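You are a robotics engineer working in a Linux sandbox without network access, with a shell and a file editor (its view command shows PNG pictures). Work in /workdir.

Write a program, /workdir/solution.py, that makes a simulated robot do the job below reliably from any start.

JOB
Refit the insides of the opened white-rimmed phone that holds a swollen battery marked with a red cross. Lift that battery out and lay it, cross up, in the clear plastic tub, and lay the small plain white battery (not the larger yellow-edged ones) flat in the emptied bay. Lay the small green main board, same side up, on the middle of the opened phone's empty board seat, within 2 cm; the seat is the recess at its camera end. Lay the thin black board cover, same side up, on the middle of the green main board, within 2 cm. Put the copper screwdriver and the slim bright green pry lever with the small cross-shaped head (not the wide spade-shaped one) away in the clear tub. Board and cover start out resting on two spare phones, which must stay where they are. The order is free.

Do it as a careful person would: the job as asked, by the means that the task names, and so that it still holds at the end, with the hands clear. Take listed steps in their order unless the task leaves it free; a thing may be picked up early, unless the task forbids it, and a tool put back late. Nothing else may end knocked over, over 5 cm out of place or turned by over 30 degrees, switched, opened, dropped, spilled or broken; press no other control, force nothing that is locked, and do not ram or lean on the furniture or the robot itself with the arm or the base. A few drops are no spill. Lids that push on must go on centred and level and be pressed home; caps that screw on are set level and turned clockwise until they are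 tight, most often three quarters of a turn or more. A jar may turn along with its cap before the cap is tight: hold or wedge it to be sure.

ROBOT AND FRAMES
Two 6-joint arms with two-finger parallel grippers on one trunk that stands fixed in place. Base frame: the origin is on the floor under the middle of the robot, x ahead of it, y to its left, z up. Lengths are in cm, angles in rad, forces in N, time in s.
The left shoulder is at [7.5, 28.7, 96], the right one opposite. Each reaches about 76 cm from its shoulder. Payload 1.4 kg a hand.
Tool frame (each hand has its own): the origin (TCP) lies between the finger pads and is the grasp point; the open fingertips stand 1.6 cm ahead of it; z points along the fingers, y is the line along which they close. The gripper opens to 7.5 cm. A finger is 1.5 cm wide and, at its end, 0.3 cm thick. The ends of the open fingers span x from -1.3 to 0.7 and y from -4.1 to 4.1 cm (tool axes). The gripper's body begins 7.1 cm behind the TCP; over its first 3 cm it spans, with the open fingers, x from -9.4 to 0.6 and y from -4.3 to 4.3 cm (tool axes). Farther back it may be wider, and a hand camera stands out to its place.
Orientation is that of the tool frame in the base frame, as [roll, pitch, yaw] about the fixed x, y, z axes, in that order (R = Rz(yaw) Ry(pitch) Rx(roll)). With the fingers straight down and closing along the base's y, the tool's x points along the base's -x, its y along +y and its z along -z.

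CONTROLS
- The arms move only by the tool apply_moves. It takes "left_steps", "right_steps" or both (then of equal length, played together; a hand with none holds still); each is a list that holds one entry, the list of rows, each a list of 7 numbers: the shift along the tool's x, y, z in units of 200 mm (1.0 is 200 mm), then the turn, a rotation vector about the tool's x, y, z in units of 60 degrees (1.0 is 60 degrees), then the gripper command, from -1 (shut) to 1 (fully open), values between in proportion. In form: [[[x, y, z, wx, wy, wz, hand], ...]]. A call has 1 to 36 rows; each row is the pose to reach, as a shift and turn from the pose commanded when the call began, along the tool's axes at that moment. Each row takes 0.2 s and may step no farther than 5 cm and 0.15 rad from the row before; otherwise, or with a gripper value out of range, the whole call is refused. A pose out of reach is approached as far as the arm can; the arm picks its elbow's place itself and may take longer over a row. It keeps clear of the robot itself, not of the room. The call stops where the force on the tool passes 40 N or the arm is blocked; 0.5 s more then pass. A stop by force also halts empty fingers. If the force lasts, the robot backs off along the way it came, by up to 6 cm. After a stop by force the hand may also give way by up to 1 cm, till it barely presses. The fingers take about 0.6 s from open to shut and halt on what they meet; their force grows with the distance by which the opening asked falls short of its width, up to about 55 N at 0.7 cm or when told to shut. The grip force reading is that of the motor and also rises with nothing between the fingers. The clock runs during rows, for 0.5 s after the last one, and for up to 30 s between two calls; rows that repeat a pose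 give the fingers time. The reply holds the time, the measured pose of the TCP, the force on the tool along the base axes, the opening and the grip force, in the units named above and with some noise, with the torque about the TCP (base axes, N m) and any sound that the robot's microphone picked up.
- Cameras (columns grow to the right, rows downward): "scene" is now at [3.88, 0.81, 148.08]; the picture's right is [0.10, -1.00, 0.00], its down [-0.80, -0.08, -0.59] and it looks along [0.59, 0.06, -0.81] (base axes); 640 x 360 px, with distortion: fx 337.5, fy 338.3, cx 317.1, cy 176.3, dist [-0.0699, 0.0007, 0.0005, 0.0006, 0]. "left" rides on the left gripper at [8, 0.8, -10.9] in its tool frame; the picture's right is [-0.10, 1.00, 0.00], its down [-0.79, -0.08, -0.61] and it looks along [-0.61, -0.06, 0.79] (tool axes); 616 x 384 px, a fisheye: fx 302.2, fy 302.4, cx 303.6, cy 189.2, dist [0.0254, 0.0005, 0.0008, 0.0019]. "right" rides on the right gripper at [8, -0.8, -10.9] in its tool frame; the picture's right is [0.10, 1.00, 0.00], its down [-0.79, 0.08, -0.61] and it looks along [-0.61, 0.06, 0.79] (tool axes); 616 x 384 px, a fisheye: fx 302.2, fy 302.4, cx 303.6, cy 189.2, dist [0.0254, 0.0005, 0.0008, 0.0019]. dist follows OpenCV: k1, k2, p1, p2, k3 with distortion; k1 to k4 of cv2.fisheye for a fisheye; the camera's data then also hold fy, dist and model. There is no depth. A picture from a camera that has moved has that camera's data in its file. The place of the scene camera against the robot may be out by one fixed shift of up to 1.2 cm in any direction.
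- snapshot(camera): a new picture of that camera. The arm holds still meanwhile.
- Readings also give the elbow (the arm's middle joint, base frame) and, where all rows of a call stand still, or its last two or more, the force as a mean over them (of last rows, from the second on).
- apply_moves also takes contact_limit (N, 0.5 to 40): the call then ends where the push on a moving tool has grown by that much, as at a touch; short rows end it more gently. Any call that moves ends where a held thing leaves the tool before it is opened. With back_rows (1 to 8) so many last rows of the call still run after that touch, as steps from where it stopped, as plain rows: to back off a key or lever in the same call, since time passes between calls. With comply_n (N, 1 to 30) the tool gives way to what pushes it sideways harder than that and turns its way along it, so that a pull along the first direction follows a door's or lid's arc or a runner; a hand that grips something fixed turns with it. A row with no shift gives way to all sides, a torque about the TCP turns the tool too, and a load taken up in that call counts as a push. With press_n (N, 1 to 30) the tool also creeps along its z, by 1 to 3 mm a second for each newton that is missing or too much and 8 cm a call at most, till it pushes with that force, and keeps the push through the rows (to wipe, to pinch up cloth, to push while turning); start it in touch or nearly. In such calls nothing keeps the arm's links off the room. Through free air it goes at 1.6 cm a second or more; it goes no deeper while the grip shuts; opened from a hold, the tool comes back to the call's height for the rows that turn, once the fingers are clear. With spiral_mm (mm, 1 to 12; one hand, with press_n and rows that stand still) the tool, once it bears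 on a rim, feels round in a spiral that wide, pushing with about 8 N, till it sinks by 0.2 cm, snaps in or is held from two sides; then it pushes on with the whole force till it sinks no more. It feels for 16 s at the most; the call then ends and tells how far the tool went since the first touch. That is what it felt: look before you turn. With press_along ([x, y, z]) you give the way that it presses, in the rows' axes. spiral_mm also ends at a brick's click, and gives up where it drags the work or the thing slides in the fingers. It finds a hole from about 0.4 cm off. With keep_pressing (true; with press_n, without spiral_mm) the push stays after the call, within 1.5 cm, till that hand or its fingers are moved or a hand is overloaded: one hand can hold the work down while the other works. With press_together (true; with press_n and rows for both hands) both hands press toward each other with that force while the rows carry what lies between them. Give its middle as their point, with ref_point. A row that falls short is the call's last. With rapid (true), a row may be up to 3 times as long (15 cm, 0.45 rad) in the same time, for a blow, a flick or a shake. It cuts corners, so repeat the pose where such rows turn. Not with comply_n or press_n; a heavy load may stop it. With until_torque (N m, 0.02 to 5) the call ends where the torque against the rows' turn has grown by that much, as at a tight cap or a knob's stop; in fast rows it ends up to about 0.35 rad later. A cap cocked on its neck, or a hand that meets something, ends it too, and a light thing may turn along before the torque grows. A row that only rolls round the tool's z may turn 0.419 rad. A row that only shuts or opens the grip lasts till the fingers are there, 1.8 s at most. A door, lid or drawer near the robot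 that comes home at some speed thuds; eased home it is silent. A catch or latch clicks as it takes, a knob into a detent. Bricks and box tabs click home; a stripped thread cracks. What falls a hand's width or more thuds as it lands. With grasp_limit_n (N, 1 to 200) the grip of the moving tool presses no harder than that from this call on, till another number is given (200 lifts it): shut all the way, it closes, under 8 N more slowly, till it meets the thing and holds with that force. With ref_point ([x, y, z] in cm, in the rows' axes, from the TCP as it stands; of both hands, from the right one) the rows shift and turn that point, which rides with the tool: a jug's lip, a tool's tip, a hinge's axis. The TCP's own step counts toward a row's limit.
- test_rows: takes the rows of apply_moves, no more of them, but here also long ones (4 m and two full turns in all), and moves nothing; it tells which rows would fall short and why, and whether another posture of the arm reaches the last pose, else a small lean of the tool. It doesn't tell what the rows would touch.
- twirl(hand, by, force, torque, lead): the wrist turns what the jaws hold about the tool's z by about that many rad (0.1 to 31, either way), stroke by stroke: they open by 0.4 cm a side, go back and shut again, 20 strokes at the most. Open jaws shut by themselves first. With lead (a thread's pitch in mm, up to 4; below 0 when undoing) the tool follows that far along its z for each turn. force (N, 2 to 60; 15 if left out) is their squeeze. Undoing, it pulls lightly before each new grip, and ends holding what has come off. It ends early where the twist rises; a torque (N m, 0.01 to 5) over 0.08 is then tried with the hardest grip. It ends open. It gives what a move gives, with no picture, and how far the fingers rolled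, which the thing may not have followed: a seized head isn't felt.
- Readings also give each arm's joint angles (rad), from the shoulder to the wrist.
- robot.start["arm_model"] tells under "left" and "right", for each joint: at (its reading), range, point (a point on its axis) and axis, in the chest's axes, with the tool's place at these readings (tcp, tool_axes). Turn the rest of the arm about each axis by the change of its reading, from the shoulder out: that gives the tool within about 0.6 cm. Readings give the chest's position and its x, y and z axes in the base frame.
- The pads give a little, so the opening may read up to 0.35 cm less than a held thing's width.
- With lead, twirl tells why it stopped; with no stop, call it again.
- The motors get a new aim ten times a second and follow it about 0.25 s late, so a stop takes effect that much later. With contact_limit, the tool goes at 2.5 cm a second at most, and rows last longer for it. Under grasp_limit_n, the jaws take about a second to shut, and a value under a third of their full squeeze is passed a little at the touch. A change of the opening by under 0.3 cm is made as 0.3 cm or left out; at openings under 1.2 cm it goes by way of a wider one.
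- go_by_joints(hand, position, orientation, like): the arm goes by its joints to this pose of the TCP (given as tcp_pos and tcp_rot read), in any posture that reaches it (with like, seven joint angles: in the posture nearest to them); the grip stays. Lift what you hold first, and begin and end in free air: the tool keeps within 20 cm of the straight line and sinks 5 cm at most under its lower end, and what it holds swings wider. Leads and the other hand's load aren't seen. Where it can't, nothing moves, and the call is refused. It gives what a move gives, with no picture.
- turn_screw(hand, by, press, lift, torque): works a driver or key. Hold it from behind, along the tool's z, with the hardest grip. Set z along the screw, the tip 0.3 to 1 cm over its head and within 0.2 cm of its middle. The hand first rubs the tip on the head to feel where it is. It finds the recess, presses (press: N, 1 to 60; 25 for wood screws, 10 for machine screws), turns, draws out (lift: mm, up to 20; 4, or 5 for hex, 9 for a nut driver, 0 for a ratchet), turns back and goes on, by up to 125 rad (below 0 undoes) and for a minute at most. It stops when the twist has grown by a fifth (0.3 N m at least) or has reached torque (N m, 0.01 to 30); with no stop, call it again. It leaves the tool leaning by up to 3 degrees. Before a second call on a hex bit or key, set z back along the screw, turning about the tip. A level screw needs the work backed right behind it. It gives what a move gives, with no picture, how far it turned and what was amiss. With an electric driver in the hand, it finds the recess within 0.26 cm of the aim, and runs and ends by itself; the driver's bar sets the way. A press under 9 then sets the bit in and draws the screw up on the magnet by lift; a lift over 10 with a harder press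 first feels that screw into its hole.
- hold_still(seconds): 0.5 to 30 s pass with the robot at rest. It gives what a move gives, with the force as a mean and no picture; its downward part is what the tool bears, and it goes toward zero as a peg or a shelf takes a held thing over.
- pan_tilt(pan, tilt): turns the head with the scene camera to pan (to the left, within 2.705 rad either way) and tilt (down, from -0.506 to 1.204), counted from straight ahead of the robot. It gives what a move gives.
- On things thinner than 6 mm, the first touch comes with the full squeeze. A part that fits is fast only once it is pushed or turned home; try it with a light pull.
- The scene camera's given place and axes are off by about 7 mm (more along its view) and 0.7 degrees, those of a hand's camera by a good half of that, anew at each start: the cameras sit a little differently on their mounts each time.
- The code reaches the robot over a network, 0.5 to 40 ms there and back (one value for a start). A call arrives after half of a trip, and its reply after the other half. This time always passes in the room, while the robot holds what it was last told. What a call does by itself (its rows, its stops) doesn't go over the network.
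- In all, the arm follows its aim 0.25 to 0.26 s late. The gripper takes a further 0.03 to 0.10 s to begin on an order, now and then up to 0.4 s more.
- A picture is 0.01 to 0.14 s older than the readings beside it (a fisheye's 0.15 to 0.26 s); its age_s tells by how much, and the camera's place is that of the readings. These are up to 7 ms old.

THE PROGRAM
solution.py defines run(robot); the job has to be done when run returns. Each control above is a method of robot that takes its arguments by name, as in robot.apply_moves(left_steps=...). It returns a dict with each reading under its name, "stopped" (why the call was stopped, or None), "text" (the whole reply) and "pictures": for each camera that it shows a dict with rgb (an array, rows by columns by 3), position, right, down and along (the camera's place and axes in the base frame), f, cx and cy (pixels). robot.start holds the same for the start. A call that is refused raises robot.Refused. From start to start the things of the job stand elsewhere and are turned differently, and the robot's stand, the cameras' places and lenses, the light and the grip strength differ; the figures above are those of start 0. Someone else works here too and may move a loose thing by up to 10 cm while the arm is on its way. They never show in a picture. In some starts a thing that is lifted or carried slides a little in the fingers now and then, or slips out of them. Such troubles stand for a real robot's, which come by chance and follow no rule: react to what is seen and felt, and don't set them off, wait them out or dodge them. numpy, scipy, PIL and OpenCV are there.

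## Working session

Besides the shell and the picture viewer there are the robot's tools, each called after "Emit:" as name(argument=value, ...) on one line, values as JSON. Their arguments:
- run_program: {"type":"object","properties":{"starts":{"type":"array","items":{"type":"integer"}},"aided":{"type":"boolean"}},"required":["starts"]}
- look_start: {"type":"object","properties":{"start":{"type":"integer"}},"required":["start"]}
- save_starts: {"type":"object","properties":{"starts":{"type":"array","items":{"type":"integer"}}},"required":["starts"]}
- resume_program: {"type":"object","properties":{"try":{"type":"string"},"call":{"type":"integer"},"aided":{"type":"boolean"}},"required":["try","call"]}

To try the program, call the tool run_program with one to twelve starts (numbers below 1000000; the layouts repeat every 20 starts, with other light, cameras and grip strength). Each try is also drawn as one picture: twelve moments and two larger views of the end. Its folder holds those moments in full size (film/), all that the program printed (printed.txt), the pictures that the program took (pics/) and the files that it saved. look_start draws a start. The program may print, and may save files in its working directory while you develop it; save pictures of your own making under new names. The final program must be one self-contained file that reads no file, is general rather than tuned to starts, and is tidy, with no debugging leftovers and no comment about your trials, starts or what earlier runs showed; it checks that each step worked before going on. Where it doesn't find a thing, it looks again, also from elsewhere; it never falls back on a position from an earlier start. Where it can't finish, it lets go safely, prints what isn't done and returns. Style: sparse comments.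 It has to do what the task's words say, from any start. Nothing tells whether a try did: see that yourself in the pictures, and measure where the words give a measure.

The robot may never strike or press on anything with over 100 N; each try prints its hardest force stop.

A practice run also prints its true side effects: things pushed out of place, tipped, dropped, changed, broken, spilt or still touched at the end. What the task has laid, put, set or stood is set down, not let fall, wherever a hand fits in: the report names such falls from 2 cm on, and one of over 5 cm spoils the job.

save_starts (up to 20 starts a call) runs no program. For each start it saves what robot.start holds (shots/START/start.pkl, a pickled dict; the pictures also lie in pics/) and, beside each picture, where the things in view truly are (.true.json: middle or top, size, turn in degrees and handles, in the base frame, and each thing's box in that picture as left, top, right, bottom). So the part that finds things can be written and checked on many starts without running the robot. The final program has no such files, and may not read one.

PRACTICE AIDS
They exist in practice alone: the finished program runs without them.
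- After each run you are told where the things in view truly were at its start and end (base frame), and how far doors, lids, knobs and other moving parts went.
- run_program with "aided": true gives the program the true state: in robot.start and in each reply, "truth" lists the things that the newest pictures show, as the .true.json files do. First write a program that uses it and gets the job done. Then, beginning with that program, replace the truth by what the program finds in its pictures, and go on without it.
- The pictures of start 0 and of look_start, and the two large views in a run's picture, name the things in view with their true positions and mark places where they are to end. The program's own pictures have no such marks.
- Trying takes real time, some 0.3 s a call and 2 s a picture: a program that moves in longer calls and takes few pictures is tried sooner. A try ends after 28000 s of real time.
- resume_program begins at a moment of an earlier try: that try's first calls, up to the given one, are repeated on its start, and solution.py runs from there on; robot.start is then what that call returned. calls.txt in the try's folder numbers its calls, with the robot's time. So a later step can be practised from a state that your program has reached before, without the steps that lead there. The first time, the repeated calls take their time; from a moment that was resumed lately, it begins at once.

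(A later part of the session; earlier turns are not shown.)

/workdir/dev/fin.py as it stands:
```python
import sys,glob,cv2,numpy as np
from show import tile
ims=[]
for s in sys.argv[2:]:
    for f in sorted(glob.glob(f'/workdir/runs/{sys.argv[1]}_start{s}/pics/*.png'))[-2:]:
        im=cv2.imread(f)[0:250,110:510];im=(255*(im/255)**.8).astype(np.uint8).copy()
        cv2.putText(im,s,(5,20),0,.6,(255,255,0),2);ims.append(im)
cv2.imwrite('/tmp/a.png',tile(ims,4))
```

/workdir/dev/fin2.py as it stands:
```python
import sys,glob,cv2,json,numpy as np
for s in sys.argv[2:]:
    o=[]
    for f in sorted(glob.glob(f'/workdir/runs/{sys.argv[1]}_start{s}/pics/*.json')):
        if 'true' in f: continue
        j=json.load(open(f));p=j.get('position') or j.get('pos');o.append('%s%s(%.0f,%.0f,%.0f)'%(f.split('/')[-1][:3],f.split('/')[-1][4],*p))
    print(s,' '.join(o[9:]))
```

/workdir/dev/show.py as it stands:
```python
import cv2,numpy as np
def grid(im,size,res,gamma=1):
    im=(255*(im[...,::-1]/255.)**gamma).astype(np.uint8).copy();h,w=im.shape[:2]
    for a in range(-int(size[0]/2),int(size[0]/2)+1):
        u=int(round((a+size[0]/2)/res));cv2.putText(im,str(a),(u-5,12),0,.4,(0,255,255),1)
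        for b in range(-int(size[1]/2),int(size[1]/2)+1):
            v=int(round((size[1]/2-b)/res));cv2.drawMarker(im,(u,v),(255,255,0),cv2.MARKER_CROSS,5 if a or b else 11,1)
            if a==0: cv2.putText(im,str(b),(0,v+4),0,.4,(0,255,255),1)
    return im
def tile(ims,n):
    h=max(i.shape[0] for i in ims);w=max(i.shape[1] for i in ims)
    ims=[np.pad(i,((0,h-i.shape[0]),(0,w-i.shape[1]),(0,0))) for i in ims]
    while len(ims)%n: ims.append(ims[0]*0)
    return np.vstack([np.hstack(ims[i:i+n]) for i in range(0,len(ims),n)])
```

View /tmp/a.png

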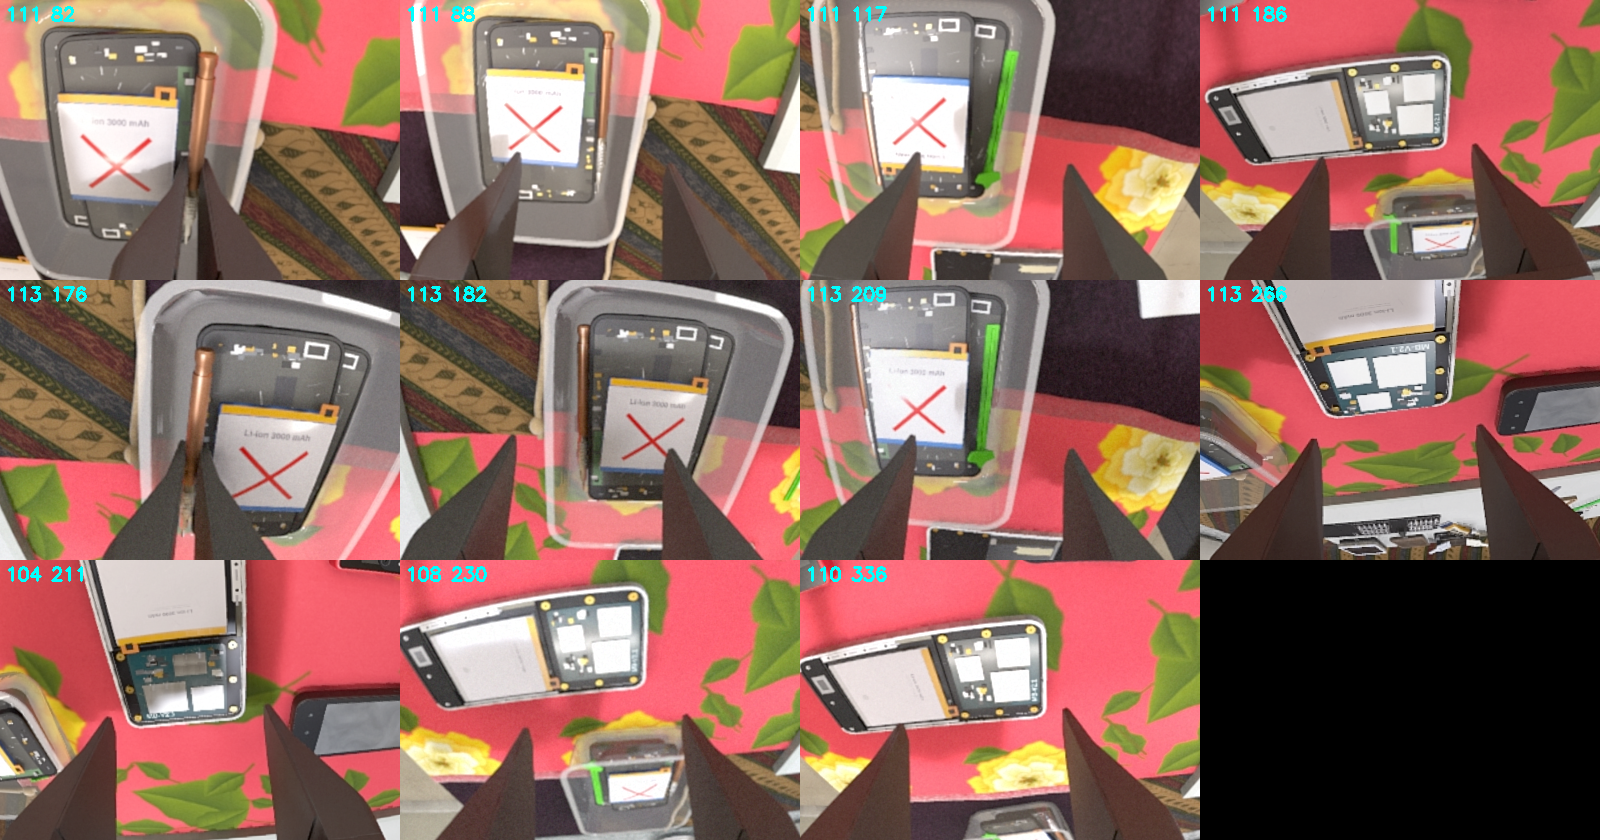

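Emit:
run_program(starts=[116,117,118,119,121,200,189,154,220,209,135,174])

```text
start 116: the program ran to its end; ended at 355 s after 229 calls; force stops 0; side effects: none; picture: runs/029_start116/film.png
truly, at the start (base frame, cm): screwdriver middle [40.6, -10.0, 76.5], turned -92.0 degrees; parts tub middle [51.0, -19.1, 78.0], turned 1.0 degrees; pry lever middle [38.0, -14.0, 76.2], turned 0.0 degrees; swollen battery middle [44.3, -0.1, 76.8], turned -90.0 degrees; parts tub top [51.0, -19.1, 76.4], turned 1.0 degrees; spare battery middle [47.1, -34.8, 76.2], turned 32.0 degrees; battery bay top [44.1, -0.1, 76.4], turned -90.0 degrees; main board middle [54.5, 12.1, 77.1], turned 110.0 degrees; board cover seat top [50.4, 0.0, 76.5], turned -90.0 degrees; board cover middle [41.0, 14.0, 77.1], turned -90.0 degrees; phone middle [41.0, 14.0, 76.5], turned 0.0 degrees; speaker module middle [39.7, 0.0, 76.6], turned -90.0 degrees; swivel cap middle [34.7, -10.0, 77.0], turned to 0.0 degrees (shut 0.0, open 360.0); opened phone middle [46.0, 0.0, 76.4], turned -90.0 degrees; small phone frame middle [51.3, -18.5, 77.4], turned 94.0 degrees; small phone frame middle [51.2, -20.0, 76.7], turned 89.0 degrees
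truly, at the end (base frame, cm): screwdriver middle [51.7, -22.9, 77.4], turned -89.0 degrees; parts tub middle [51.0, -19.1, 78.0], turned 1.0 degrees; pry lever middle [51.0, -15.1, 77.9], turned 92.0 degrees; swollen battery middle [51.2, -19.3, 78.1], turned -89.0 degrees; parts tub top [51.0, -19.1, 76.4], turned 1.0 degrees; spare battery middle [44.4, 0.1, 76.6], turned -89.0 degrees; battery bay top [44.1, 0.0, 76.4], turned -89.0 degrees; board cover seat top [50.4, 0.2, 76.5], turned -89.0 degrees; board cover middle [50.5, 0.2, 76.8], turned -90.0 degrees; swivel cap middle [45.7, -23.1, 77.4], turned to 0.0 degrees (shut 0.0, open 360.0); phone middle [41.0, 14.0, 76.5], turned 0.0 degrees; small phone frame middle [51.2, -20.0, 76.7], turned 89.0 degrees; small phone frame middle [51.2, -18.2, 77.4], turned 95.0 degrees
truly, parts that move: swivel cap turns from 0 (shut) to 360 (open) degrees: 0 at the start, 0 to 0 on the way, 0 at the end; temperature dial turns from 0 (shut) to 120 (open) degrees: 0 at the start, 0 to 0 on the way, 0 at the end; warming plate switch turns from -12 (shut) to 12 (open) degrees: -12 at the start, -12 to -12 on the way, -12 at the end; tweezer leg turns from 0 (shut) to 3 (open) degrees: -0 at the start, -0 to -0 on the way, -0 at the end; power key slides from 0 (shut) to 1 (open) mm: -0 at the start, -0 to -0 on the way, -0 at the end
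All six things have been laid in their places.

start 117: the program ran to its end; ended at 356 s after 234 calls; force stops 0; side effects: none; picture: runs/029_start117/film.png
truly, at the start (base frame, cm): screwdriver middle [45.6, -10.0, 76.5], turned -92.0 degrees; parts tub middle [58.0, -16.0, 78.0], turned -90.0 degrees; pry lever middle [43.0, -14.0, 76.2], turned 0.0 degrees; swollen battery middle [49.3, -0.1, 76.8], turned -90.0 degrees; parts tub top [58.0, -16.0, 76.4], turned -90.0 degrees; spare battery middle [49.2, -33.7, 76.2], turned 57.0 degrees; battery bay top [49.1, -0.1, 76.4], turned -90.0 degrees; main board middle [60.0, 16.0, 77.1], turned -137.0 degrees; board cover seat top [55.4, 0.0, 76.5], turned -90.0 degrees; board cover middle [46.0, 14.0, 77.1], turned -90.0 degrees; swivel cap middle [39.7, -10.0, 77.0], turned to 0.0 degrees (shut 0.0, open 360.0); phone middle [46.0, 14.0, 76.5], turned 0.0 degrees; speaker module middle [44.7, 0.0, 76.6], turned -90.0 degrees; opened phone middle [51.0, 0.0, 76.4], turned -90.0 degrees; small phone middle [60.0, 13.0, 76.5], turned 0.0 degrees; small phone frame middle [57.1, -16.2, 76.7], turned -2.0 degrees
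truly, at the end (base frame, cm): screwdriver middle [53.6, -15.6, 76.7], turned -110.0 degrees; parts tub middle [58.1, -16.0, 78.0], turned -89.0 degrees; pry lever middle [63.0, -14.9, 77.4], turned -141.0 degrees; swollen battery middle [59.4, -15.5, 78.1], turned -96.0 degrees; parts tub top [58.1, -16.0, 76.4], turned -89.0 degrees; spare battery middle [49.3, -0.2, 76.6], turned -90.0 degrees; battery bay top [49.0, -0.2, 76.4], turned -90.0 degrees; main board middle [55.5, -0.1, 76.5], turned -90.0 degrees; board cover seat top [55.3, 0.0, 76.5], turned -90.0 degrees; board cover middle [55.5, -0.1, 76.8], turned -90.0 degrees; phone middle [46.0, 14.0, 76.5], turned 0.0 degrees
truly, parts that move: swivel cap turns from 0 (shut) to 360 (open) degrees: 0 at the start, -0.6 to 60 on the way, 60 at the end; temperature dial turns from 0 (shut) to 120 (open) degrees: 0 at the start, 0 to 0 on the way, 0 at the end; tweezer leg turns from 0 (shut) to 3 (open) degrees: -0 at the start, -0 to -0 on the way, -0 at the end; power key slides from 0 (shut) to 1 (open) mm: -0 at the start, -0 to -0 on the way, -0 at the end
All six things have been laid in their places.

start 118: the program ran to its end; ended at 429 s after 287 calls; force stops 0; side effects: none; picture: runs/029_start118/film.png
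truly, at the start (base frame, cm): screwdriver middle [40.6, 0.0, 76.5], turned -92.0 degrees; parts tub middle [53.0, -6.0, 78.0], turned -90.0 degrees; pry lever middle [38.0, -4.0, 76.2], turned 0.0 degrees; swollen battery middle [44.4, 9.9, 76.8], turned -90.0 degrees; parts tub top [53.0, -6.0, 76.4], turned -90.0 degrees; spare battery middle [34.9, -17.1, 76.2], turned 98.0 degrees; battery bay top [44.1, 9.9, 76.4], turned -90.0 degrees; main board middle [56.1, 26.3, 77.1], turned 5.0 degrees; board cover seat top [50.4, 10.0, 76.5], turned -90.0 degrees; board cover middle [41.0, 24.0, 77.1], turned -90.0 degrees; speaker module middle [39.7, 10.0, 76.6], turned -90.0 degrees; swivel cap middle [34.7, 0.0, 77.0], turned to 0.0 degrees (shut 0.0, open 360.0); phone middle [41.0, 24.0, 76.5], turned 0.0 degrees; opened phone middle [46.0, 10.0, 76.4], turned -90.0 degrees; small phone frame middle [52.1, -6.2, 76.7], turned -2.0 degrees; small phone frame middle [53.6, -6.3, 77.4], turned 3.0 degrees
truly, at the end (base frame, cm): screwdriver middle [49.3, -5.5, 77.4], turned 1.0 degrees; parts tub middle [53.0, -6.0, 78.0], turned -90.0 degrees; swollen battery middle [52.7, -5.4, 78.1], turned -1.0 degrees; parts tub top [53.0, -6.0, 76.4], turned -90.0 degrees; spare battery middle [44.5, 10.2, 76.6], turned -89.0 degrees; battery bay top [44.2, 10.1, 76.4], turned -90.0 degrees; board cover seat top [50.5, 10.2, 76.5], turned -90.0 degrees; board cover middle [50.3, 10.4, 76.8], turned -90.0 degrees; phone middle [41.0, 24.0, 76.5], turned 0.0 degrees
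truly, parts that move: swivel cap turns from 0 (shut) to 360 (open) degrees: 0 at the start, 0 to 0 on the way, 0 at the end; wallet flap turns from 178 (shut) to 0 (open) degrees: 0 at the start, 0 to 0 on the way, 0 at the end; tweezer leg turns from 0 (shut) to 3 (open) degrees: -0 at the start, -0 to -0 on the way, -0 at the end; power key slides from 0 (shut) to 1 (open) mm: -0 at the start, -0 to -0 on the way, -0 at the end
white battery: the right arm stopped short: stopped in row 1 (right hand): the held thing left the tool; the commanded pose is now the measured one
All six things have been laid in their places.

start 119: the program ran to its end; ended at 457 s after 275 calls; force stops 0; side effects: none; picture: runs/029_start119/film.png
truly, at the start (base frame, cm): screwdriver middle [30.6, -15.0, 76.5], turned -92.0 degrees; parts tub middle [43.0, -21.0, 78.0], turned -90.0 degrees; pry lever middle [28.0, -19.0, 76.2], turned 0.0 degrees; swollen battery middle [34.3, -5.1, 76.8], turned -90.0 degrees; parts tub top [43.0, -21.0, 76.4], turned -90.0 degrees; spare battery middle [26.3, -32.9, 76.2], turned -55.0 degrees; battery bay top [34.1, -5.1, 76.4], turned -90.0 degrees; main board middle [45.6, 4.5, 77.1], turned -35.0 degrees; board cover seat top [40.4, -5.0, 76.5], turned -90.0 degrees; board cover middle [31.0, 9.0, 77.1], turned -90.0 degrees; speaker module middle [29.7, -5.0, 76.6], turned -90.0 degrees; phone middle [31.0, 9.0, 76.5], turned 0.0 degrees; swivel cap middle [24.7, -15.0, 77.0], turned to 0.0 degrees (shut 0.0, open 360.0); small phone frame middle [42.1, -21.2, 76.7], turned -2.0 degrees; opened phone middle [36.0, -5.0, 76.4], turned -90.0 degrees; small phone frame middle [43.6, -21.3, 77.4], turned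 3.0 degrees
truly, at the end (base frame, cm): screwdriver middle [47.5, -20.9, 76.8], turned -180.0 degrees; parts tub middle [43.0, -21.0, 78.0], turned -90.0 degrees; pry lever middle [39.0, -21.1, 77.3], turned -179.0 degrees; swollen battery middle [43.1, -21.3, 78.1], turned 179.0 degrees; parts tub top [43.0, -21.0, 76.4], turned -90.0 degrees; spare battery middle [34.5, -5.0, 76.6], turned -89.0 degrees; battery bay top [34.3, -5.0, 76.4], turned -89.0 degrees; main board middle [40.6, -4.7, 76.4], turned -89.0 degrees; board cover seat top [40.6, -4.8, 76.5], turned -89.0 degrees; board cover middle [40.9, -4.8, 76.7], turned -89.0 degrees; screw dish middle [51.5, -47.5, 76.7], turned -90.0 degrees; small phone frame middle [42.1, -21.2, 76.7], turned -2.0 degrees; small phone frame middle [43.6, -21.3, 77.4], turned 3.0 degrees; phone middle [31.0, 9.0, 76.5], turned 0.0 degrees
truly, parts that move: swivel cap turns from 0 (shut) to 360 (open) degrees: 0 at the start, 0 to 5.4 on the way, 5.4 at the end; tweezer leg turns from 0 (shut) to 3 (open) degrees: -0 at the start, -0 to -0 on the way, -0 at the end; power key slides from 0 (shut) to 1 (open) mm: -0 at the start, -0 to -0 on the way, -0 at the end
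swollen battery: the right arm stopped short: stopped in row 1 (right hand): the held thing left the tool; the commanded pose is now the measured one
swollen battery: the fingers missed the swollen battery
All six things have been laid in their places.

start 121: the program ran to its end; ended at 300 s after 193 calls; force stops 0; side effects: none; picture: runs/029_start121/film.png
truly, at the start (base frame, cm): screwdriver middle [35.6, -5.0, 76.5], turned -92.0 degrees; parts tub middle [47.3, -19.1, 78.0], turned -77.0 degrees; pry lever middle [33.0, -9.0, 76.2], turned 0.0 degrees; swollen battery middle [39.4, 4.9, 76.8], turned -90.0 degrees; parts tub top [47.3, -19.1, 76.4], turned -77.0 degrees; spare battery middle [32.3, -28.6, 76.2], turned 13.0 degrees; battery bay top [39.1, 4.9, 76.4], turned -90.0 degrees; main board middle [49.4, 15.1, 77.1], turned 63.0 degrees; board cover seat top [45.4, 5.0, 76.5], turned -90.0 degrees; board cover middle [36.0, 19.0, 77.1], turned -90.0 degrees; speaker module middle [34.7, 5.0, 76.6], turned -90.0 degrees; swivel cap middle [29.7, -5.0, 77.0], turned to 0.0 degrees (shut 0.0, open 360.0); small phone frame middle [46.5, -19.5, 76.7], turned 11.0 degrees; opened phone middle [41.0, 5.0, 76.4], turned -90.0 degrees; small phone frame middle [48.0, -19.3, 77.4], turned 16.0 degrees; phone middle [36.0, 19.0, 76.5], turned 0.0 degrees
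truly, at the end (base frame, cm): screwdriver middle [51.5, -17.9, 76.8], turned 17.0 degrees; parts tub middle [47.3, -19.1, 78.0], turned -77.0 degrees; pry lever middle [43.5, -19.9, 77.3], turned -167.0 degrees; swollen battery middle [47.4, -18.9, 78.1], turned 11.0 degrees; parts tub top [47.3, -19.1, 76.4], turned -77.0 degrees; spare battery middle [39.3, 5.0, 76.6], turned -89.0 degrees; battery bay top [39.1, 5.0, 76.4], turned -89.0 degrees; board cover seat top [45.4, 5.2, 76.5], turned -89.0 degrees; board cover middle [45.6, 5.3, 76.7], turned -89.0 degrees; phone middle [36.0, 19.0, 76.5], turned 0.0 degrees; small phone frame middle [46.5, -19.5, 76.7], turned 11.0 degrees; screw dish middle [56.5, -37.5, 76.7], turned -90.0 degrees; small phone frame middle [48.0, -19.4, 77.4], turned 15.0 degrees; small phone middle [50.0, 18.0, 76.5], turned 0.0 degrees
truly, parts that move: swivel cap turns from 0 (shut) to 360 (open) degrees: 0 at the start, -2.9 to 0 on the way, -2.9 at the end; wallet flap turns from 178 (shut) to 0 (open) degrees: 0 at the start, 0 to 0 on the way, 0 at the end; tweezer leg turns from 0 (shut) to 3 (open) degrees: -0 at the start, -0 to -0 on the way, -0 at the end; power key slides from 0 (shut) to 1 (open) mm: -0 at the start, -0 to -0 on the way, -0 at the end
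All six things have been laid in their places.

start 200: the program ran to its end; ended at 500 s after 286 calls; force stops 0; side effects: none; picture: runs/029_start200/film.png
truly, at the start (base frame, cm): screwdriver middle [50.6, -10.0, 76.5], turned -92.0 degrees; parts tub middle [63.7, -17.9, 78.0], turned 90.0 degrees; pry lever middle [48.0, -14.0, 76.2], turned 0.0 degrees; swollen battery middle [54.3, -0.1, 76.8], turned -90.0 degrees; parts tub top [63.7, -17.9, 76.4], turned 90.0 degrees; spare battery middle [52.4, -31.5, 76.2], turned 4.0 degrees; battery bay top [54.1, -0.1, 76.4], turned -90.0 degrees; main board middle [65.7, 10.5, 77.1], turned -153.0 degrees; board cover seat top [60.4, 0.0, 76.5], turned -90.0 degrees; board cover middle [51.0, 14.0, 77.1], turned -90.0 degrees; speaker module middle [49.7, 0.0, 76.6], turned -90.0 degrees; phone middle [51.0, 14.0, 76.5], turned 0.0 degrees; opened phone middle [56.0, 0.0, 76.4], turned -90.0 degrees; small phone frame middle [63.1, -17.6, 77.4], turned -177.0 degrees; small phone frame middle [64.6, -17.7, 76.7], turned 178.0 degrees; small phone middle [65.0, 13.0, 76.5], turned 0.0 degrees
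truly, at the end (base frame, cm): screwdriver middle [59.2, -18.2, 76.7], turned 0.0 degrees; parts tub middle [63.6, -17.9, 78.0], turned 90.0 degrees; pry lever middle [58.9, -18.0, 77.4], turned -179.0 degrees; swollen battery middle [64.9, -17.8, 78.1], turned -91.0 degrees; parts tub top [63.6, -17.9, 76.4], turned 90.0 degrees; spare battery middle [55.1, 0.1, 76.6], turned -89.0 degrees; battery bay top [54.7, -0.2, 76.4], turned -91.0 degrees; main board middle [61.1, 0.0, 76.7], turned 178.0 degrees; board cover seat top [61.0, -0.2, 76.5], turned -91.0 degrees; board cover middle [61.1, -0.2, 76.8], turned -91.0 degrees
truly, parts that move: tweezer leg turns from 0 (shut) to 3 (open) degrees: -0 at the start, -0 to -0 on the way, -0 at the end; swivel cap turns from 0 (shut) to 360 (open) degrees: 0 at the start, -0.1 to 0.5 on the way, -0.1 at the end; power key slides from 0 (shut) to 1 (open) mm: -0 at the start, -0 to -0 on the way, -0 at the end
main board: no hand can take the main board to its place
main board: the main board is not where it was
board cover: the left arm stopped short: stopped in row 17 (left hand): the held thing left the tool; the commanded pose is now the measured one
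All six things have been laid in their places.

start 189: the program ran to its end; ended at 391 s after 250 calls; force stops 0; side effects: none; picture: runs/029_start189/film.png
truly, at the start (base frame, cm): screwdriver middle [40.6, 0.0, 76.5], turned -92.0 degrees; parts tub middle [53.0, -6.0, 78.0], turned -90.0 degrees; pry lever middle [38.0, -4.0, 76.2], turned 0.0 degrees; swollen battery middle [44.4, 9.9, 76.8], turned -90.0 degrees; parts tub top [53.0, -6.0, 76.4], turned -90.0 degrees; spare battery middle [39.5, -18.9, 76.2], turned -129.0 degrees; battery bay top [44.1, 9.9, 76.4], turned -90.0 degrees; main board middle [55.1, 25.3, 77.1], turned 146.0 degrees; board cover seat top [50.4, 10.0, 76.5], turned -90.0 degrees; board cover middle [41.0, 24.0, 77.1], turned -90.0 degrees; swivel cap middle [34.7, 0.0, 77.0], turned to 0.0 degrees (shut 0.0, open 360.0); speaker module middle [39.7, 10.0, 76.6], turned -90.0 degrees; phone middle [41.0, 24.0, 76.5], turned 0.0 degrees; opened phone middle [46.0, 10.0, 76.4], turned -90.0 degrees; small phone frame middle [52.1, -6.2, 76.7], turned -2.0 degrees; small phone frame middle [53.6, -6.3, 77.4], turned 3.0 degrees
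truly, at the end (base frame, cm): screwdriver middle [49.0, -5.5, 77.4], turned 170.0 degrees; parts tub middle [52.9, -6.0, 78.0], turned -90.0 degrees; pry lever middle [57.1, -5.7, 78.1], turned -178.0 degrees; swollen battery middle [53.9, -8.5, 78.1], turned -82.0 degrees; parts tub top [52.9, -6.0, 76.4], turned -90.0 degrees; spare battery middle [44.5, 9.9, 76.6], turned -90.0 degrees; battery bay top [44.1, 9.9, 76.4], turned -90.0 degrees; main board middle [50.4, 10.0, 76.4], turned 90.0 degrees; board cover seat top [50.4, 10.0, 76.5], turned -90.0 degrees; board cover middle [50.5, 9.9, 76.8], turned -90.0 degrees; phone middle [41.0, 24.0, 76.5], turned 0.0 degrees; speaker module middle [39.7, 10.0, 76.6], turned -90.0 degrees; small phone middle [55.1, 23.1, 76.5], turned 0.0 degrees
truly, parts that move: swivel cap turns from 0 (shut) to 360 (open) degrees: 0 at the start, 0 to 0.1 on the way, 0.1 at the end; wallet flap turns from 178 (shut) to 0 (open) degrees: 0 at the start, 0 to 0 on the way, 0 at the end; tweezer leg turns from 0 (shut) to 3 (open) degrees: -0 at the start, -0 to -0 on the way, -0 at the end; power key slides from 0 (shut) to 1 (open) mm: -0 at the start, -0 to -0 on the way, -0 at the end
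white battery: the right arm stopped short: stopped in row 9 (right hand): the held thing left the tool; the commanded pose is now the measured one
All six things have been laid in their places.

start 154: the program ran to its end; ended at 339 s after 212 calls; force stops 0; side effects: none; picture: runs/029_start154/film.png
truly, at the start (base frame, cm): screwdriver middle [45.6, -20.0, 76.5], turned -92.0 degrees; parts tub middle [58.0, -26.0, 78.0], turned -90.0 degrees; pry lever middle [43.0, -24.0, 76.2], turned 0.0 degrees; swollen battery middle [49.3, -10.1, 76.8], turned -90.0 degrees; parts tub top [58.0, -26.0, 76.4], turned -90.0 degrees; spare battery middle [49.8, -41.6, 76.2], turned -168.0 degrees; battery bay top [49.1, -10.1, 76.4], turned -90.0 degrees; main board middle [60.0, -0.4, 77.1], turned 63.0 degrees; board cover seat top [55.4, -10.0, 76.5], turned -90.0 degrees; board cover middle [46.0, 4.0, 77.1], turned -90.0 degrees; swivel cap middle [39.7, -20.0, 77.0], turned to 0.0 degrees (shut 0.0, open 360.0); phone middle [46.0, 4.0, 76.5], turned 0.0 degrees; speaker module middle [44.7, -10.0, 76.6], turned -90.0 degrees; opened phone middle [51.0, -10.0, 76.4], turned -90.0 degrees; small phone frame middle [57.1, -26.2, 76.7], turned -2.0 degrees; small phone frame middle [58.6, -26.3, 77.4], turned 3.0 degrees
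truly, at the end (base frame, cm): screwdriver middle [53.9, -25.5, 77.4], turned 1.0 degrees; parts tub middle [58.0, -26.0, 78.0], turned -90.0 degrees; pry lever middle [62.4, -25.9, 77.0], turned -174.0 degrees; swollen battery middle [58.8, -26.0, 78.1], turned -89.0 degrees; parts tub top [58.0, -26.0, 76.4], turned -90.0 degrees; spare battery middle [49.5, -10.0, 76.6], turned -90.0 degrees; battery bay top [49.1, -10.1, 76.4], turned -90.0 degrees; main board middle [55.6, -10.0, 76.8], turned 0.0 degrees; board cover seat top [55.4, -10.0, 76.5], turned -90.0 degrees; board cover middle [55.6, -10.0, 77.0], turned -90.0 degrees; swivel cap middle [53.9, -31.4, 77.4], turned to 0.0 degrees (shut 0.0, open 360.0)
truly, parts that move: swivel cap turns from 0 (shut) to 360 (open) degrees: 0 at the start, 0 to 0 on the way, 0 at the end
All six things have been laid in their places.

start 220: the program ran to its end; ended at 418 s after 249 calls; force stops 0; side effects: none; picture: runs/029_start220/film.png
truly, at the start (base frame, cm): screwdriver middle [50.6, -10.0, 76.5], turned -92.0 degrees; parts tub middle [63.7, -17.9, 78.0], turned 90.0 degrees; pry lever middle [48.0, -14.0, 76.2], turned 0.0 degrees; swollen battery middle [54.3, -0.1, 76.8], turned -90.0 degrees; parts tub top [63.7, -17.9, 76.4], turned 90.0 degrees; spare battery middle [52.4, -31.5, 76.2], turned 4.0 degrees; battery bay top [54.1, -0.1, 76.4], turned -90.0 degrees; main board middle [65.7, 10.5, 77.1], turned -153.0 degrees; board cover seat top [60.4, 0.0, 76.5], turned -90.0 degrees; board cover middle [51.0, 14.0, 77.1], turned -90.0 degrees; speaker module middle [49.7, 0.0, 76.6], turned -90.0 degrees; phone middle [51.0, 14.0, 76.5], turned 0.0 degrees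; opened phone middle [56.0, 0.0, 76.4], turned -90.0 degrees; small phone frame middle [63.1, -17.6, 77.4], turned -177.0 degrees; small phone frame middle [64.6, -17.7, 76.7], turned 178.0 degrees
truly, at the end (base frame, cm): screwdriver middle [59.0, -18.2, 76.7], turned 0.0 degrees; parts tub middle [63.5, -17.9, 78.0], turned 90.0 degrees; pry lever middle [59.4, -18.1, 77.4], turned 2.0 degrees; swollen battery middle [64.3, -17.8, 78.1], turned -90.0 degrees; parts tub top [63.5, -17.9, 76.4], turned 90.0 degrees; spare battery middle [54.5, 0.0, 76.6], turned -90.0 degrees; battery bay top [54.2, -0.1, 76.4], turned -89.0 degrees; main board middle [60.5, 0.1, 76.4], turned -90.0 degrees; board cover seat top [60.5, 0.1, 76.5], turned -89.0 degrees; board cover middle [61.1, 0.2, 76.7], turned -90.0 degrees
truly, parts that move: tweezer leg turns from 0 (shut) to 3 (open) degrees: -0 at the start, -0 to -0 on the way, -0 at the end; swivel cap turns from 0 (shut) to 360 (open) degrees: 0 at the start, -0.1 to 0 on the way, -0 at the end; power key slides from 0 (shut) to 1 (open) mm: -0 at the start, -0 to -0 on the way, -0 at the end
main board: no hand can take the main board to its place
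All six things have been laid in their places.

start 209: the program ran to its end; ended at 469 s after 301 calls; force stops 0; side effects: none; picture: runs/029_start209/film.png
truly, at the start (base frame, cm): screwdriver middle [40.6, 0.0, 76.5], turned -92.0 degrees; parts tub middle [53.0, -6.0, 78.0], turned -90.0 degrees; pry lever middle [38.0, -4.0, 76.2], turned 0.0 degrees; swollen battery middle [44.3, 9.9, 76.8], turned -90.0 degrees; parts tub top [53.0, -6.0, 76.4], turned -90.0 degrees; spare battery middle [39.5, -18.9, 76.2], turned -129.0 degrees; battery bay top [44.1, 9.9, 76.4], turned -90.0 degrees; main board middle [55.1, 25.3, 77.1], turned 147.0 degrees; board cover seat top [50.4, 10.0, 76.5], turned -90.0 degrees; board cover middle [41.0, 24.0, 77.1], turned -90.0 degrees; speaker module middle [39.7, 10.0, 76.6], turned -90.0 degrees; phone middle [41.0, 24.0, 76.5], turned 0.0 degrees; swivel cap middle [34.7, 0.0, 77.0], turned to 0.0 degrees (shut 0.0, open 360.0); opened phone middle [46.0, 10.0, 76.4], turned -90.0 degrees; small phone middle [55.0, 23.0, 76.5], turned 0.0 degrees; small phone frame middle [52.1, -6.2, 76.7], turned -2.0 degrees
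truly, at the end (base frame, cm): screwdriver middle [49.3, -5.3, 77.4], turned -178.0 degrees; parts tub middle [53.1, -6.0, 78.0], turned -90.0 degrees; swollen battery middle [53.9, -5.7, 78.1], turned -90.0 degrees; parts tub top [53.1, -6.0, 76.4], turned -90.0 degrees; spare battery middle [44.6, 10.2, 76.6], turned -90.0 degrees; battery bay top [44.3, 10.2, 76.4], turned -90.0 degrees; board cover seat top [50.6, 10.3, 76.5], turned -90.0 degrees; board cover middle [50.8, 10.5, 76.8], turned -90.0 degrees; phone middle [41.0, 24.0, 76.5], turned 0.0 degrees; speaker module middle [39.9, 10.3, 76.6], turned -90.0 degrees
truly, parts that move: swivel cap turns from 0 (shut) to 360 (open) degrees: 0 at the start, -0.1 to 0 on the way, -0.1 at the end; tweezer leg turns from 0 (shut) to 3 (open) degrees: -0 at the start, -0 to -0 on the way, -0 at the end; power key slides from 0 (shut) to 1 (open) mm: -0 at the start, -0 to -0 on the way, -0 at the end
white battery: the white battery is not where it was
white battery: the phone is not where it was
All six things have been laid in their places.

start 135: the program ran to its end; ended at 392 s after 262 calls; force stops 0; side effects: none; picture: runs/029_start135/film.png
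truly, at the start (base frame, cm): screwdriver middle [45.6, -5.0, 76.5], turned -92.0 degrees; parts tub middle [58.0, -11.0, 78.0], turned -90.0 degrees; pry lever middle [43.0, -9.0, 76.2], turned 0.0 degrees; swollen battery middle [49.4, 4.9, 76.8], turned -90.0 degrees; parts tub top [58.0, -11.0, 76.4], turned -90.0 degrees; spare battery middle [41.7, -28.6, 76.2], turned 24.0 degrees; battery bay top [49.1, 4.9, 76.4], turned -90.0 degrees; main board middle [59.1, 21.8, 77.1], turned -81.0 degrees; board cover seat top [55.4, 5.0, 76.5], turned -90.0 degrees; board cover middle [46.0, 19.0, 77.1], turned -90.0 degrees; phone middle [46.0, 19.0, 76.5], turned 0.0 degrees; speaker module middle [44.7, 5.0, 76.6], turned -90.0 degrees; opened phone middle [51.0, 5.0, 76.4], turned -90.0 degrees; small phone frame middle [57.1, -11.2, 76.7], turned -2.0 degrees; small phone frame middle [58.6, -11.3, 77.4], turned 3.0 degrees; small phone middle [60.0, 18.0, 76.5], turned 0.0 degrees
truly, at the end (base frame, cm): screwdriver middle [53.5, -11.5, 76.7], turned -130.0 degrees; parts tub middle [58.0, -11.0, 78.0], turned -90.0 degrees; pry lever middle [62.4, -10.6, 78.2], turned -176.0 degrees; swollen battery middle [59.1, -11.0, 78.1], turned -84.0 degrees; parts tub top [58.0, -11.0, 76.4], turned -90.0 degrees; spare battery middle [49.5, 5.0, 76.6], turned -90.0 degrees; battery bay top [49.2, 4.9, 76.4], turned -90.0 degrees; main board middle [55.5, 5.1, 76.4], turned -90.0 degrees; board cover seat top [55.5, 5.1, 76.5], turned -90.0 degrees; board cover middle [55.5, 5.0, 76.7], turned -89.0 degrees; phone middle [46.1, 19.0, 76.5], turned 0.0 degrees
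truly, parts that move: swivel cap turns from 0 (shut) to 360 (open) degrees: 0 at the start, -0.6 to 0 on the way, -0 at the end; tweezer leg turns from 0 (shut) to 3 (open) degrees: -0 at the start, -0 to -0 on the way, -0 at the end; power key slides from 0 (shut) to 1 (open) mm: -0 at the start, -0 to -0 on the way, -0 at the end
All six things have been laid in their places.

start 174: the program ran to its end; ended at 331 s after 199 calls; force stops 0; side effects: none; picture: runs/029_start174/film.png
truly, at the start (base frame, cm): screwdriver middle [45.6, -20.0, 76.5], turned -92.0 degrees; parts tub middle [58.0, -26.0, 78.0], turned -90.0 degrees; pry lever middle [43.0, -24.0, 76.2], turned 0.0 degrees; swollen battery middle [49.3, -10.1, 76.8], turned -90.0 degrees; parts tub top [58.0, -26.0, 76.4], turned -90.0 degrees; spare battery middle [49.8, -41.6, 76.2], turned -168.0 degrees; battery bay top [49.1, -10.1, 76.4], turned -90.0 degrees; main board middle [60.0, -0.4, 77.1], turned 63.0 degrees; board cover seat top [55.4, -10.0, 76.5], turned -90.0 degrees; board cover middle [46.0, 4.0, 77.1], turned -90.0 degrees; swivel cap middle [39.7, -20.0, 77.0], turned to 0.0 degrees (shut 0.0, open 360.0); phone middle [46.0, 4.0, 76.5], turned 0.0 degrees; speaker module middle [44.7, -10.0, 76.6], turned -90.0 degrees; small phone frame middle [57.1, -26.2, 76.7], turned -2.0 degrees; small phone frame middle [58.6, -26.3, 77.4], turned 3.0 degrees; opened phone middle [51.0, -10.0, 76.4], turned -90.0 degrees
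truly, at the end (base frame, cm): screwdriver middle [53.5, -26.2, 77.4], turned 1.0 degrees; parts tub middle [58.0, -26.0, 78.0], turned -90.0 degrees; pry lever middle [62.5, -26.1, 77.1], turned -125.0 degrees; swollen battery middle [59.1, -25.9, 78.1], turned -87.0 degrees; parts tub top [58.0, -26.0, 76.4], turned -90.0 degrees; spare battery middle [49.4, -10.3, 76.6], turned -92.0 degrees; battery bay top [49.2, -10.1, 76.4], turned -90.0 degrees; main board middle [55.5, -10.0, 76.4], turned 90.0 degrees; board cover seat top [55.5, -10.0, 76.5], turned -90.0 degrees; board cover middle [55.5, -10.0, 76.6], turned -89.0 degrees; swivel cap middle [53.5, -32.1, 77.4], turned to 0.0 degrees (shut 0.0, open 360.0)
truly, parts that move: swivel cap turns from 0 (shut) to 360 (open) degrees: 0 at the start, 0 to 0 on the way, 0 at the end; tweezer leg turns from 0 (shut) to 3 (open) degrees: -0 at the start, -0 to -0 on the way, -0 at the end
All six things have been laid in their places.
```

```bash
cd /workdir/dev; cmp ../solution.py /tmp/final_028.py && echo same file; python fin.py 029 116 117 118 119 121 200 189 154 220 209 135 174; python fin2.py 029 116 118 121 209 | tr ' ' '\n' | awk -F'[(,)]' 'NF==1{printf "\n%s:",$0;next} $4>=pz+2.5{printf " %s",$0} {pz=$4}'
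```

```text
same file

116: 022r(37,-2,93) 043r(39,-10,94) 062r(42,-19,93) 081r(42,-24,94) 091r(42,-24,94) 110r(43,-16,94) 121r(43,-16,94) 151r(38,-23,93) 189r(35,-0,93) 225l(39,0,92) 254l(38,0,90) 259r(42,-19,94)
118: 044r(39,-3,92) 061r(54,-17,90) 064r(31,-0,94) 080r(50,-14,94) 090r(50,-14,95) 108r(53,2,95) 118r(53,2,95) 140r(27,-18,96) 166r(35,-7,92) 226l(36,11,93) 260l(42,11,92) 316l(40,11,90) 318l(39,11,94)
121: 041r(41,-16,94) 058r(50,-26,94) 076r(54,-26,94) 086r(54,-26,95) 105r(40,-12,94) 115r(40,-12,95) 151r(30,3,93) 180l(37,6,93) 214l(37,6,93)
209: 053r(36,1,89) 080r(41,-8,88) 082r(33,-2,95) 098r(50,-14,94) 108r(50,-14,95) 126r(53,2,93) 160r(53,2,93) 169s(3,-1,147) 197r(37,-7,93) 233l(45,5,93) 239s(3,-1,147) 269l(35,10,93) 273l(50,19,94) 299l(42,10,93) 330l(42,10,94)
```

View /tmp/a.png

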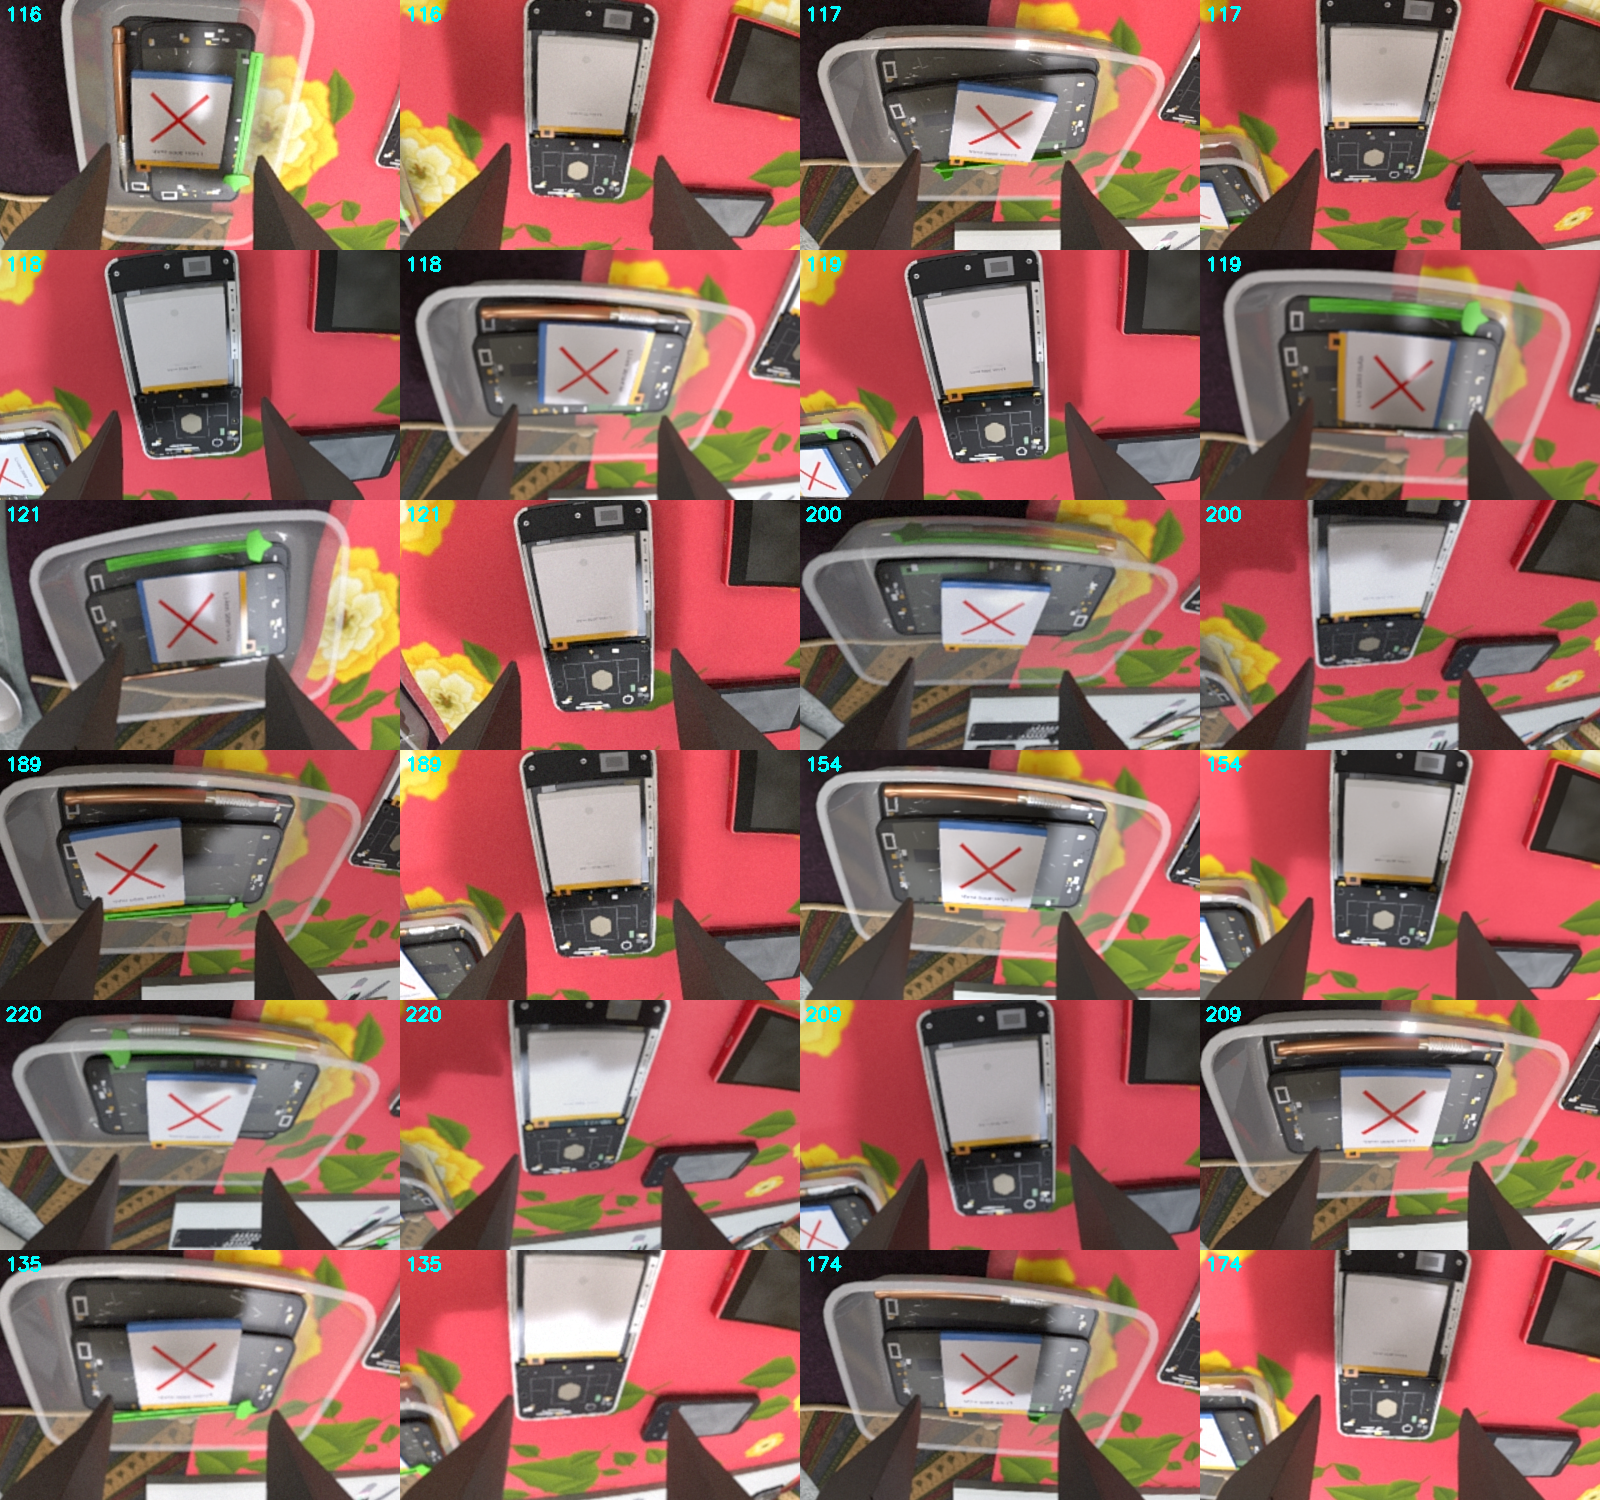

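```bash
cd /workdir; cmp solution.py /tmp/final_028.py && echo same; python3 -m py_compile solution.py && echo ok; wc -l solution.py; grep -nE "open\(|pickle|truth|imwrite|\.save\(" solution.py | head; ls runs/029_start118/pics/118_right.png runs/029_start209/pics/160_right.png runs/029_start116/pics/225_left.png runs/029_start118/pics/260_left.png runs/029_start121/pics/180_left.png runs/029_start209/pics/299_left.png
python3 - <<'E'
from PIL import Image, ImageDraw
fs=["118/pics/118_right","209/pics/160_right","116/pics/225_left","118/pics/260_left","121/pics/180_left","209/pics/299_left"]
W,H=616,384
m=Image.new("RGB",(W*2,H*3))
for i,f in enumerate(fs):
    im=Image.open(f"/workdir/runs/029_start{f}.png").convert("RGB")
    ImageDraw.Draw(im).text((5,5),f,fill=(255,0,0))
    m.paste(im,((i%2)*W,(i//2)*H))
m.save("/tmp/last_check.png")
E
```

```text
same
ok
1739 solution.py
runs/029_start116/pics/225_left.png
runs/029_start118/pics/118_right.png
runs/029_start118/pics/260_left.png
runs/029_start121/pics/180_left.png
runs/029_start209/pics/160_right.png
runs/029_start209/pics/299_left.png
```

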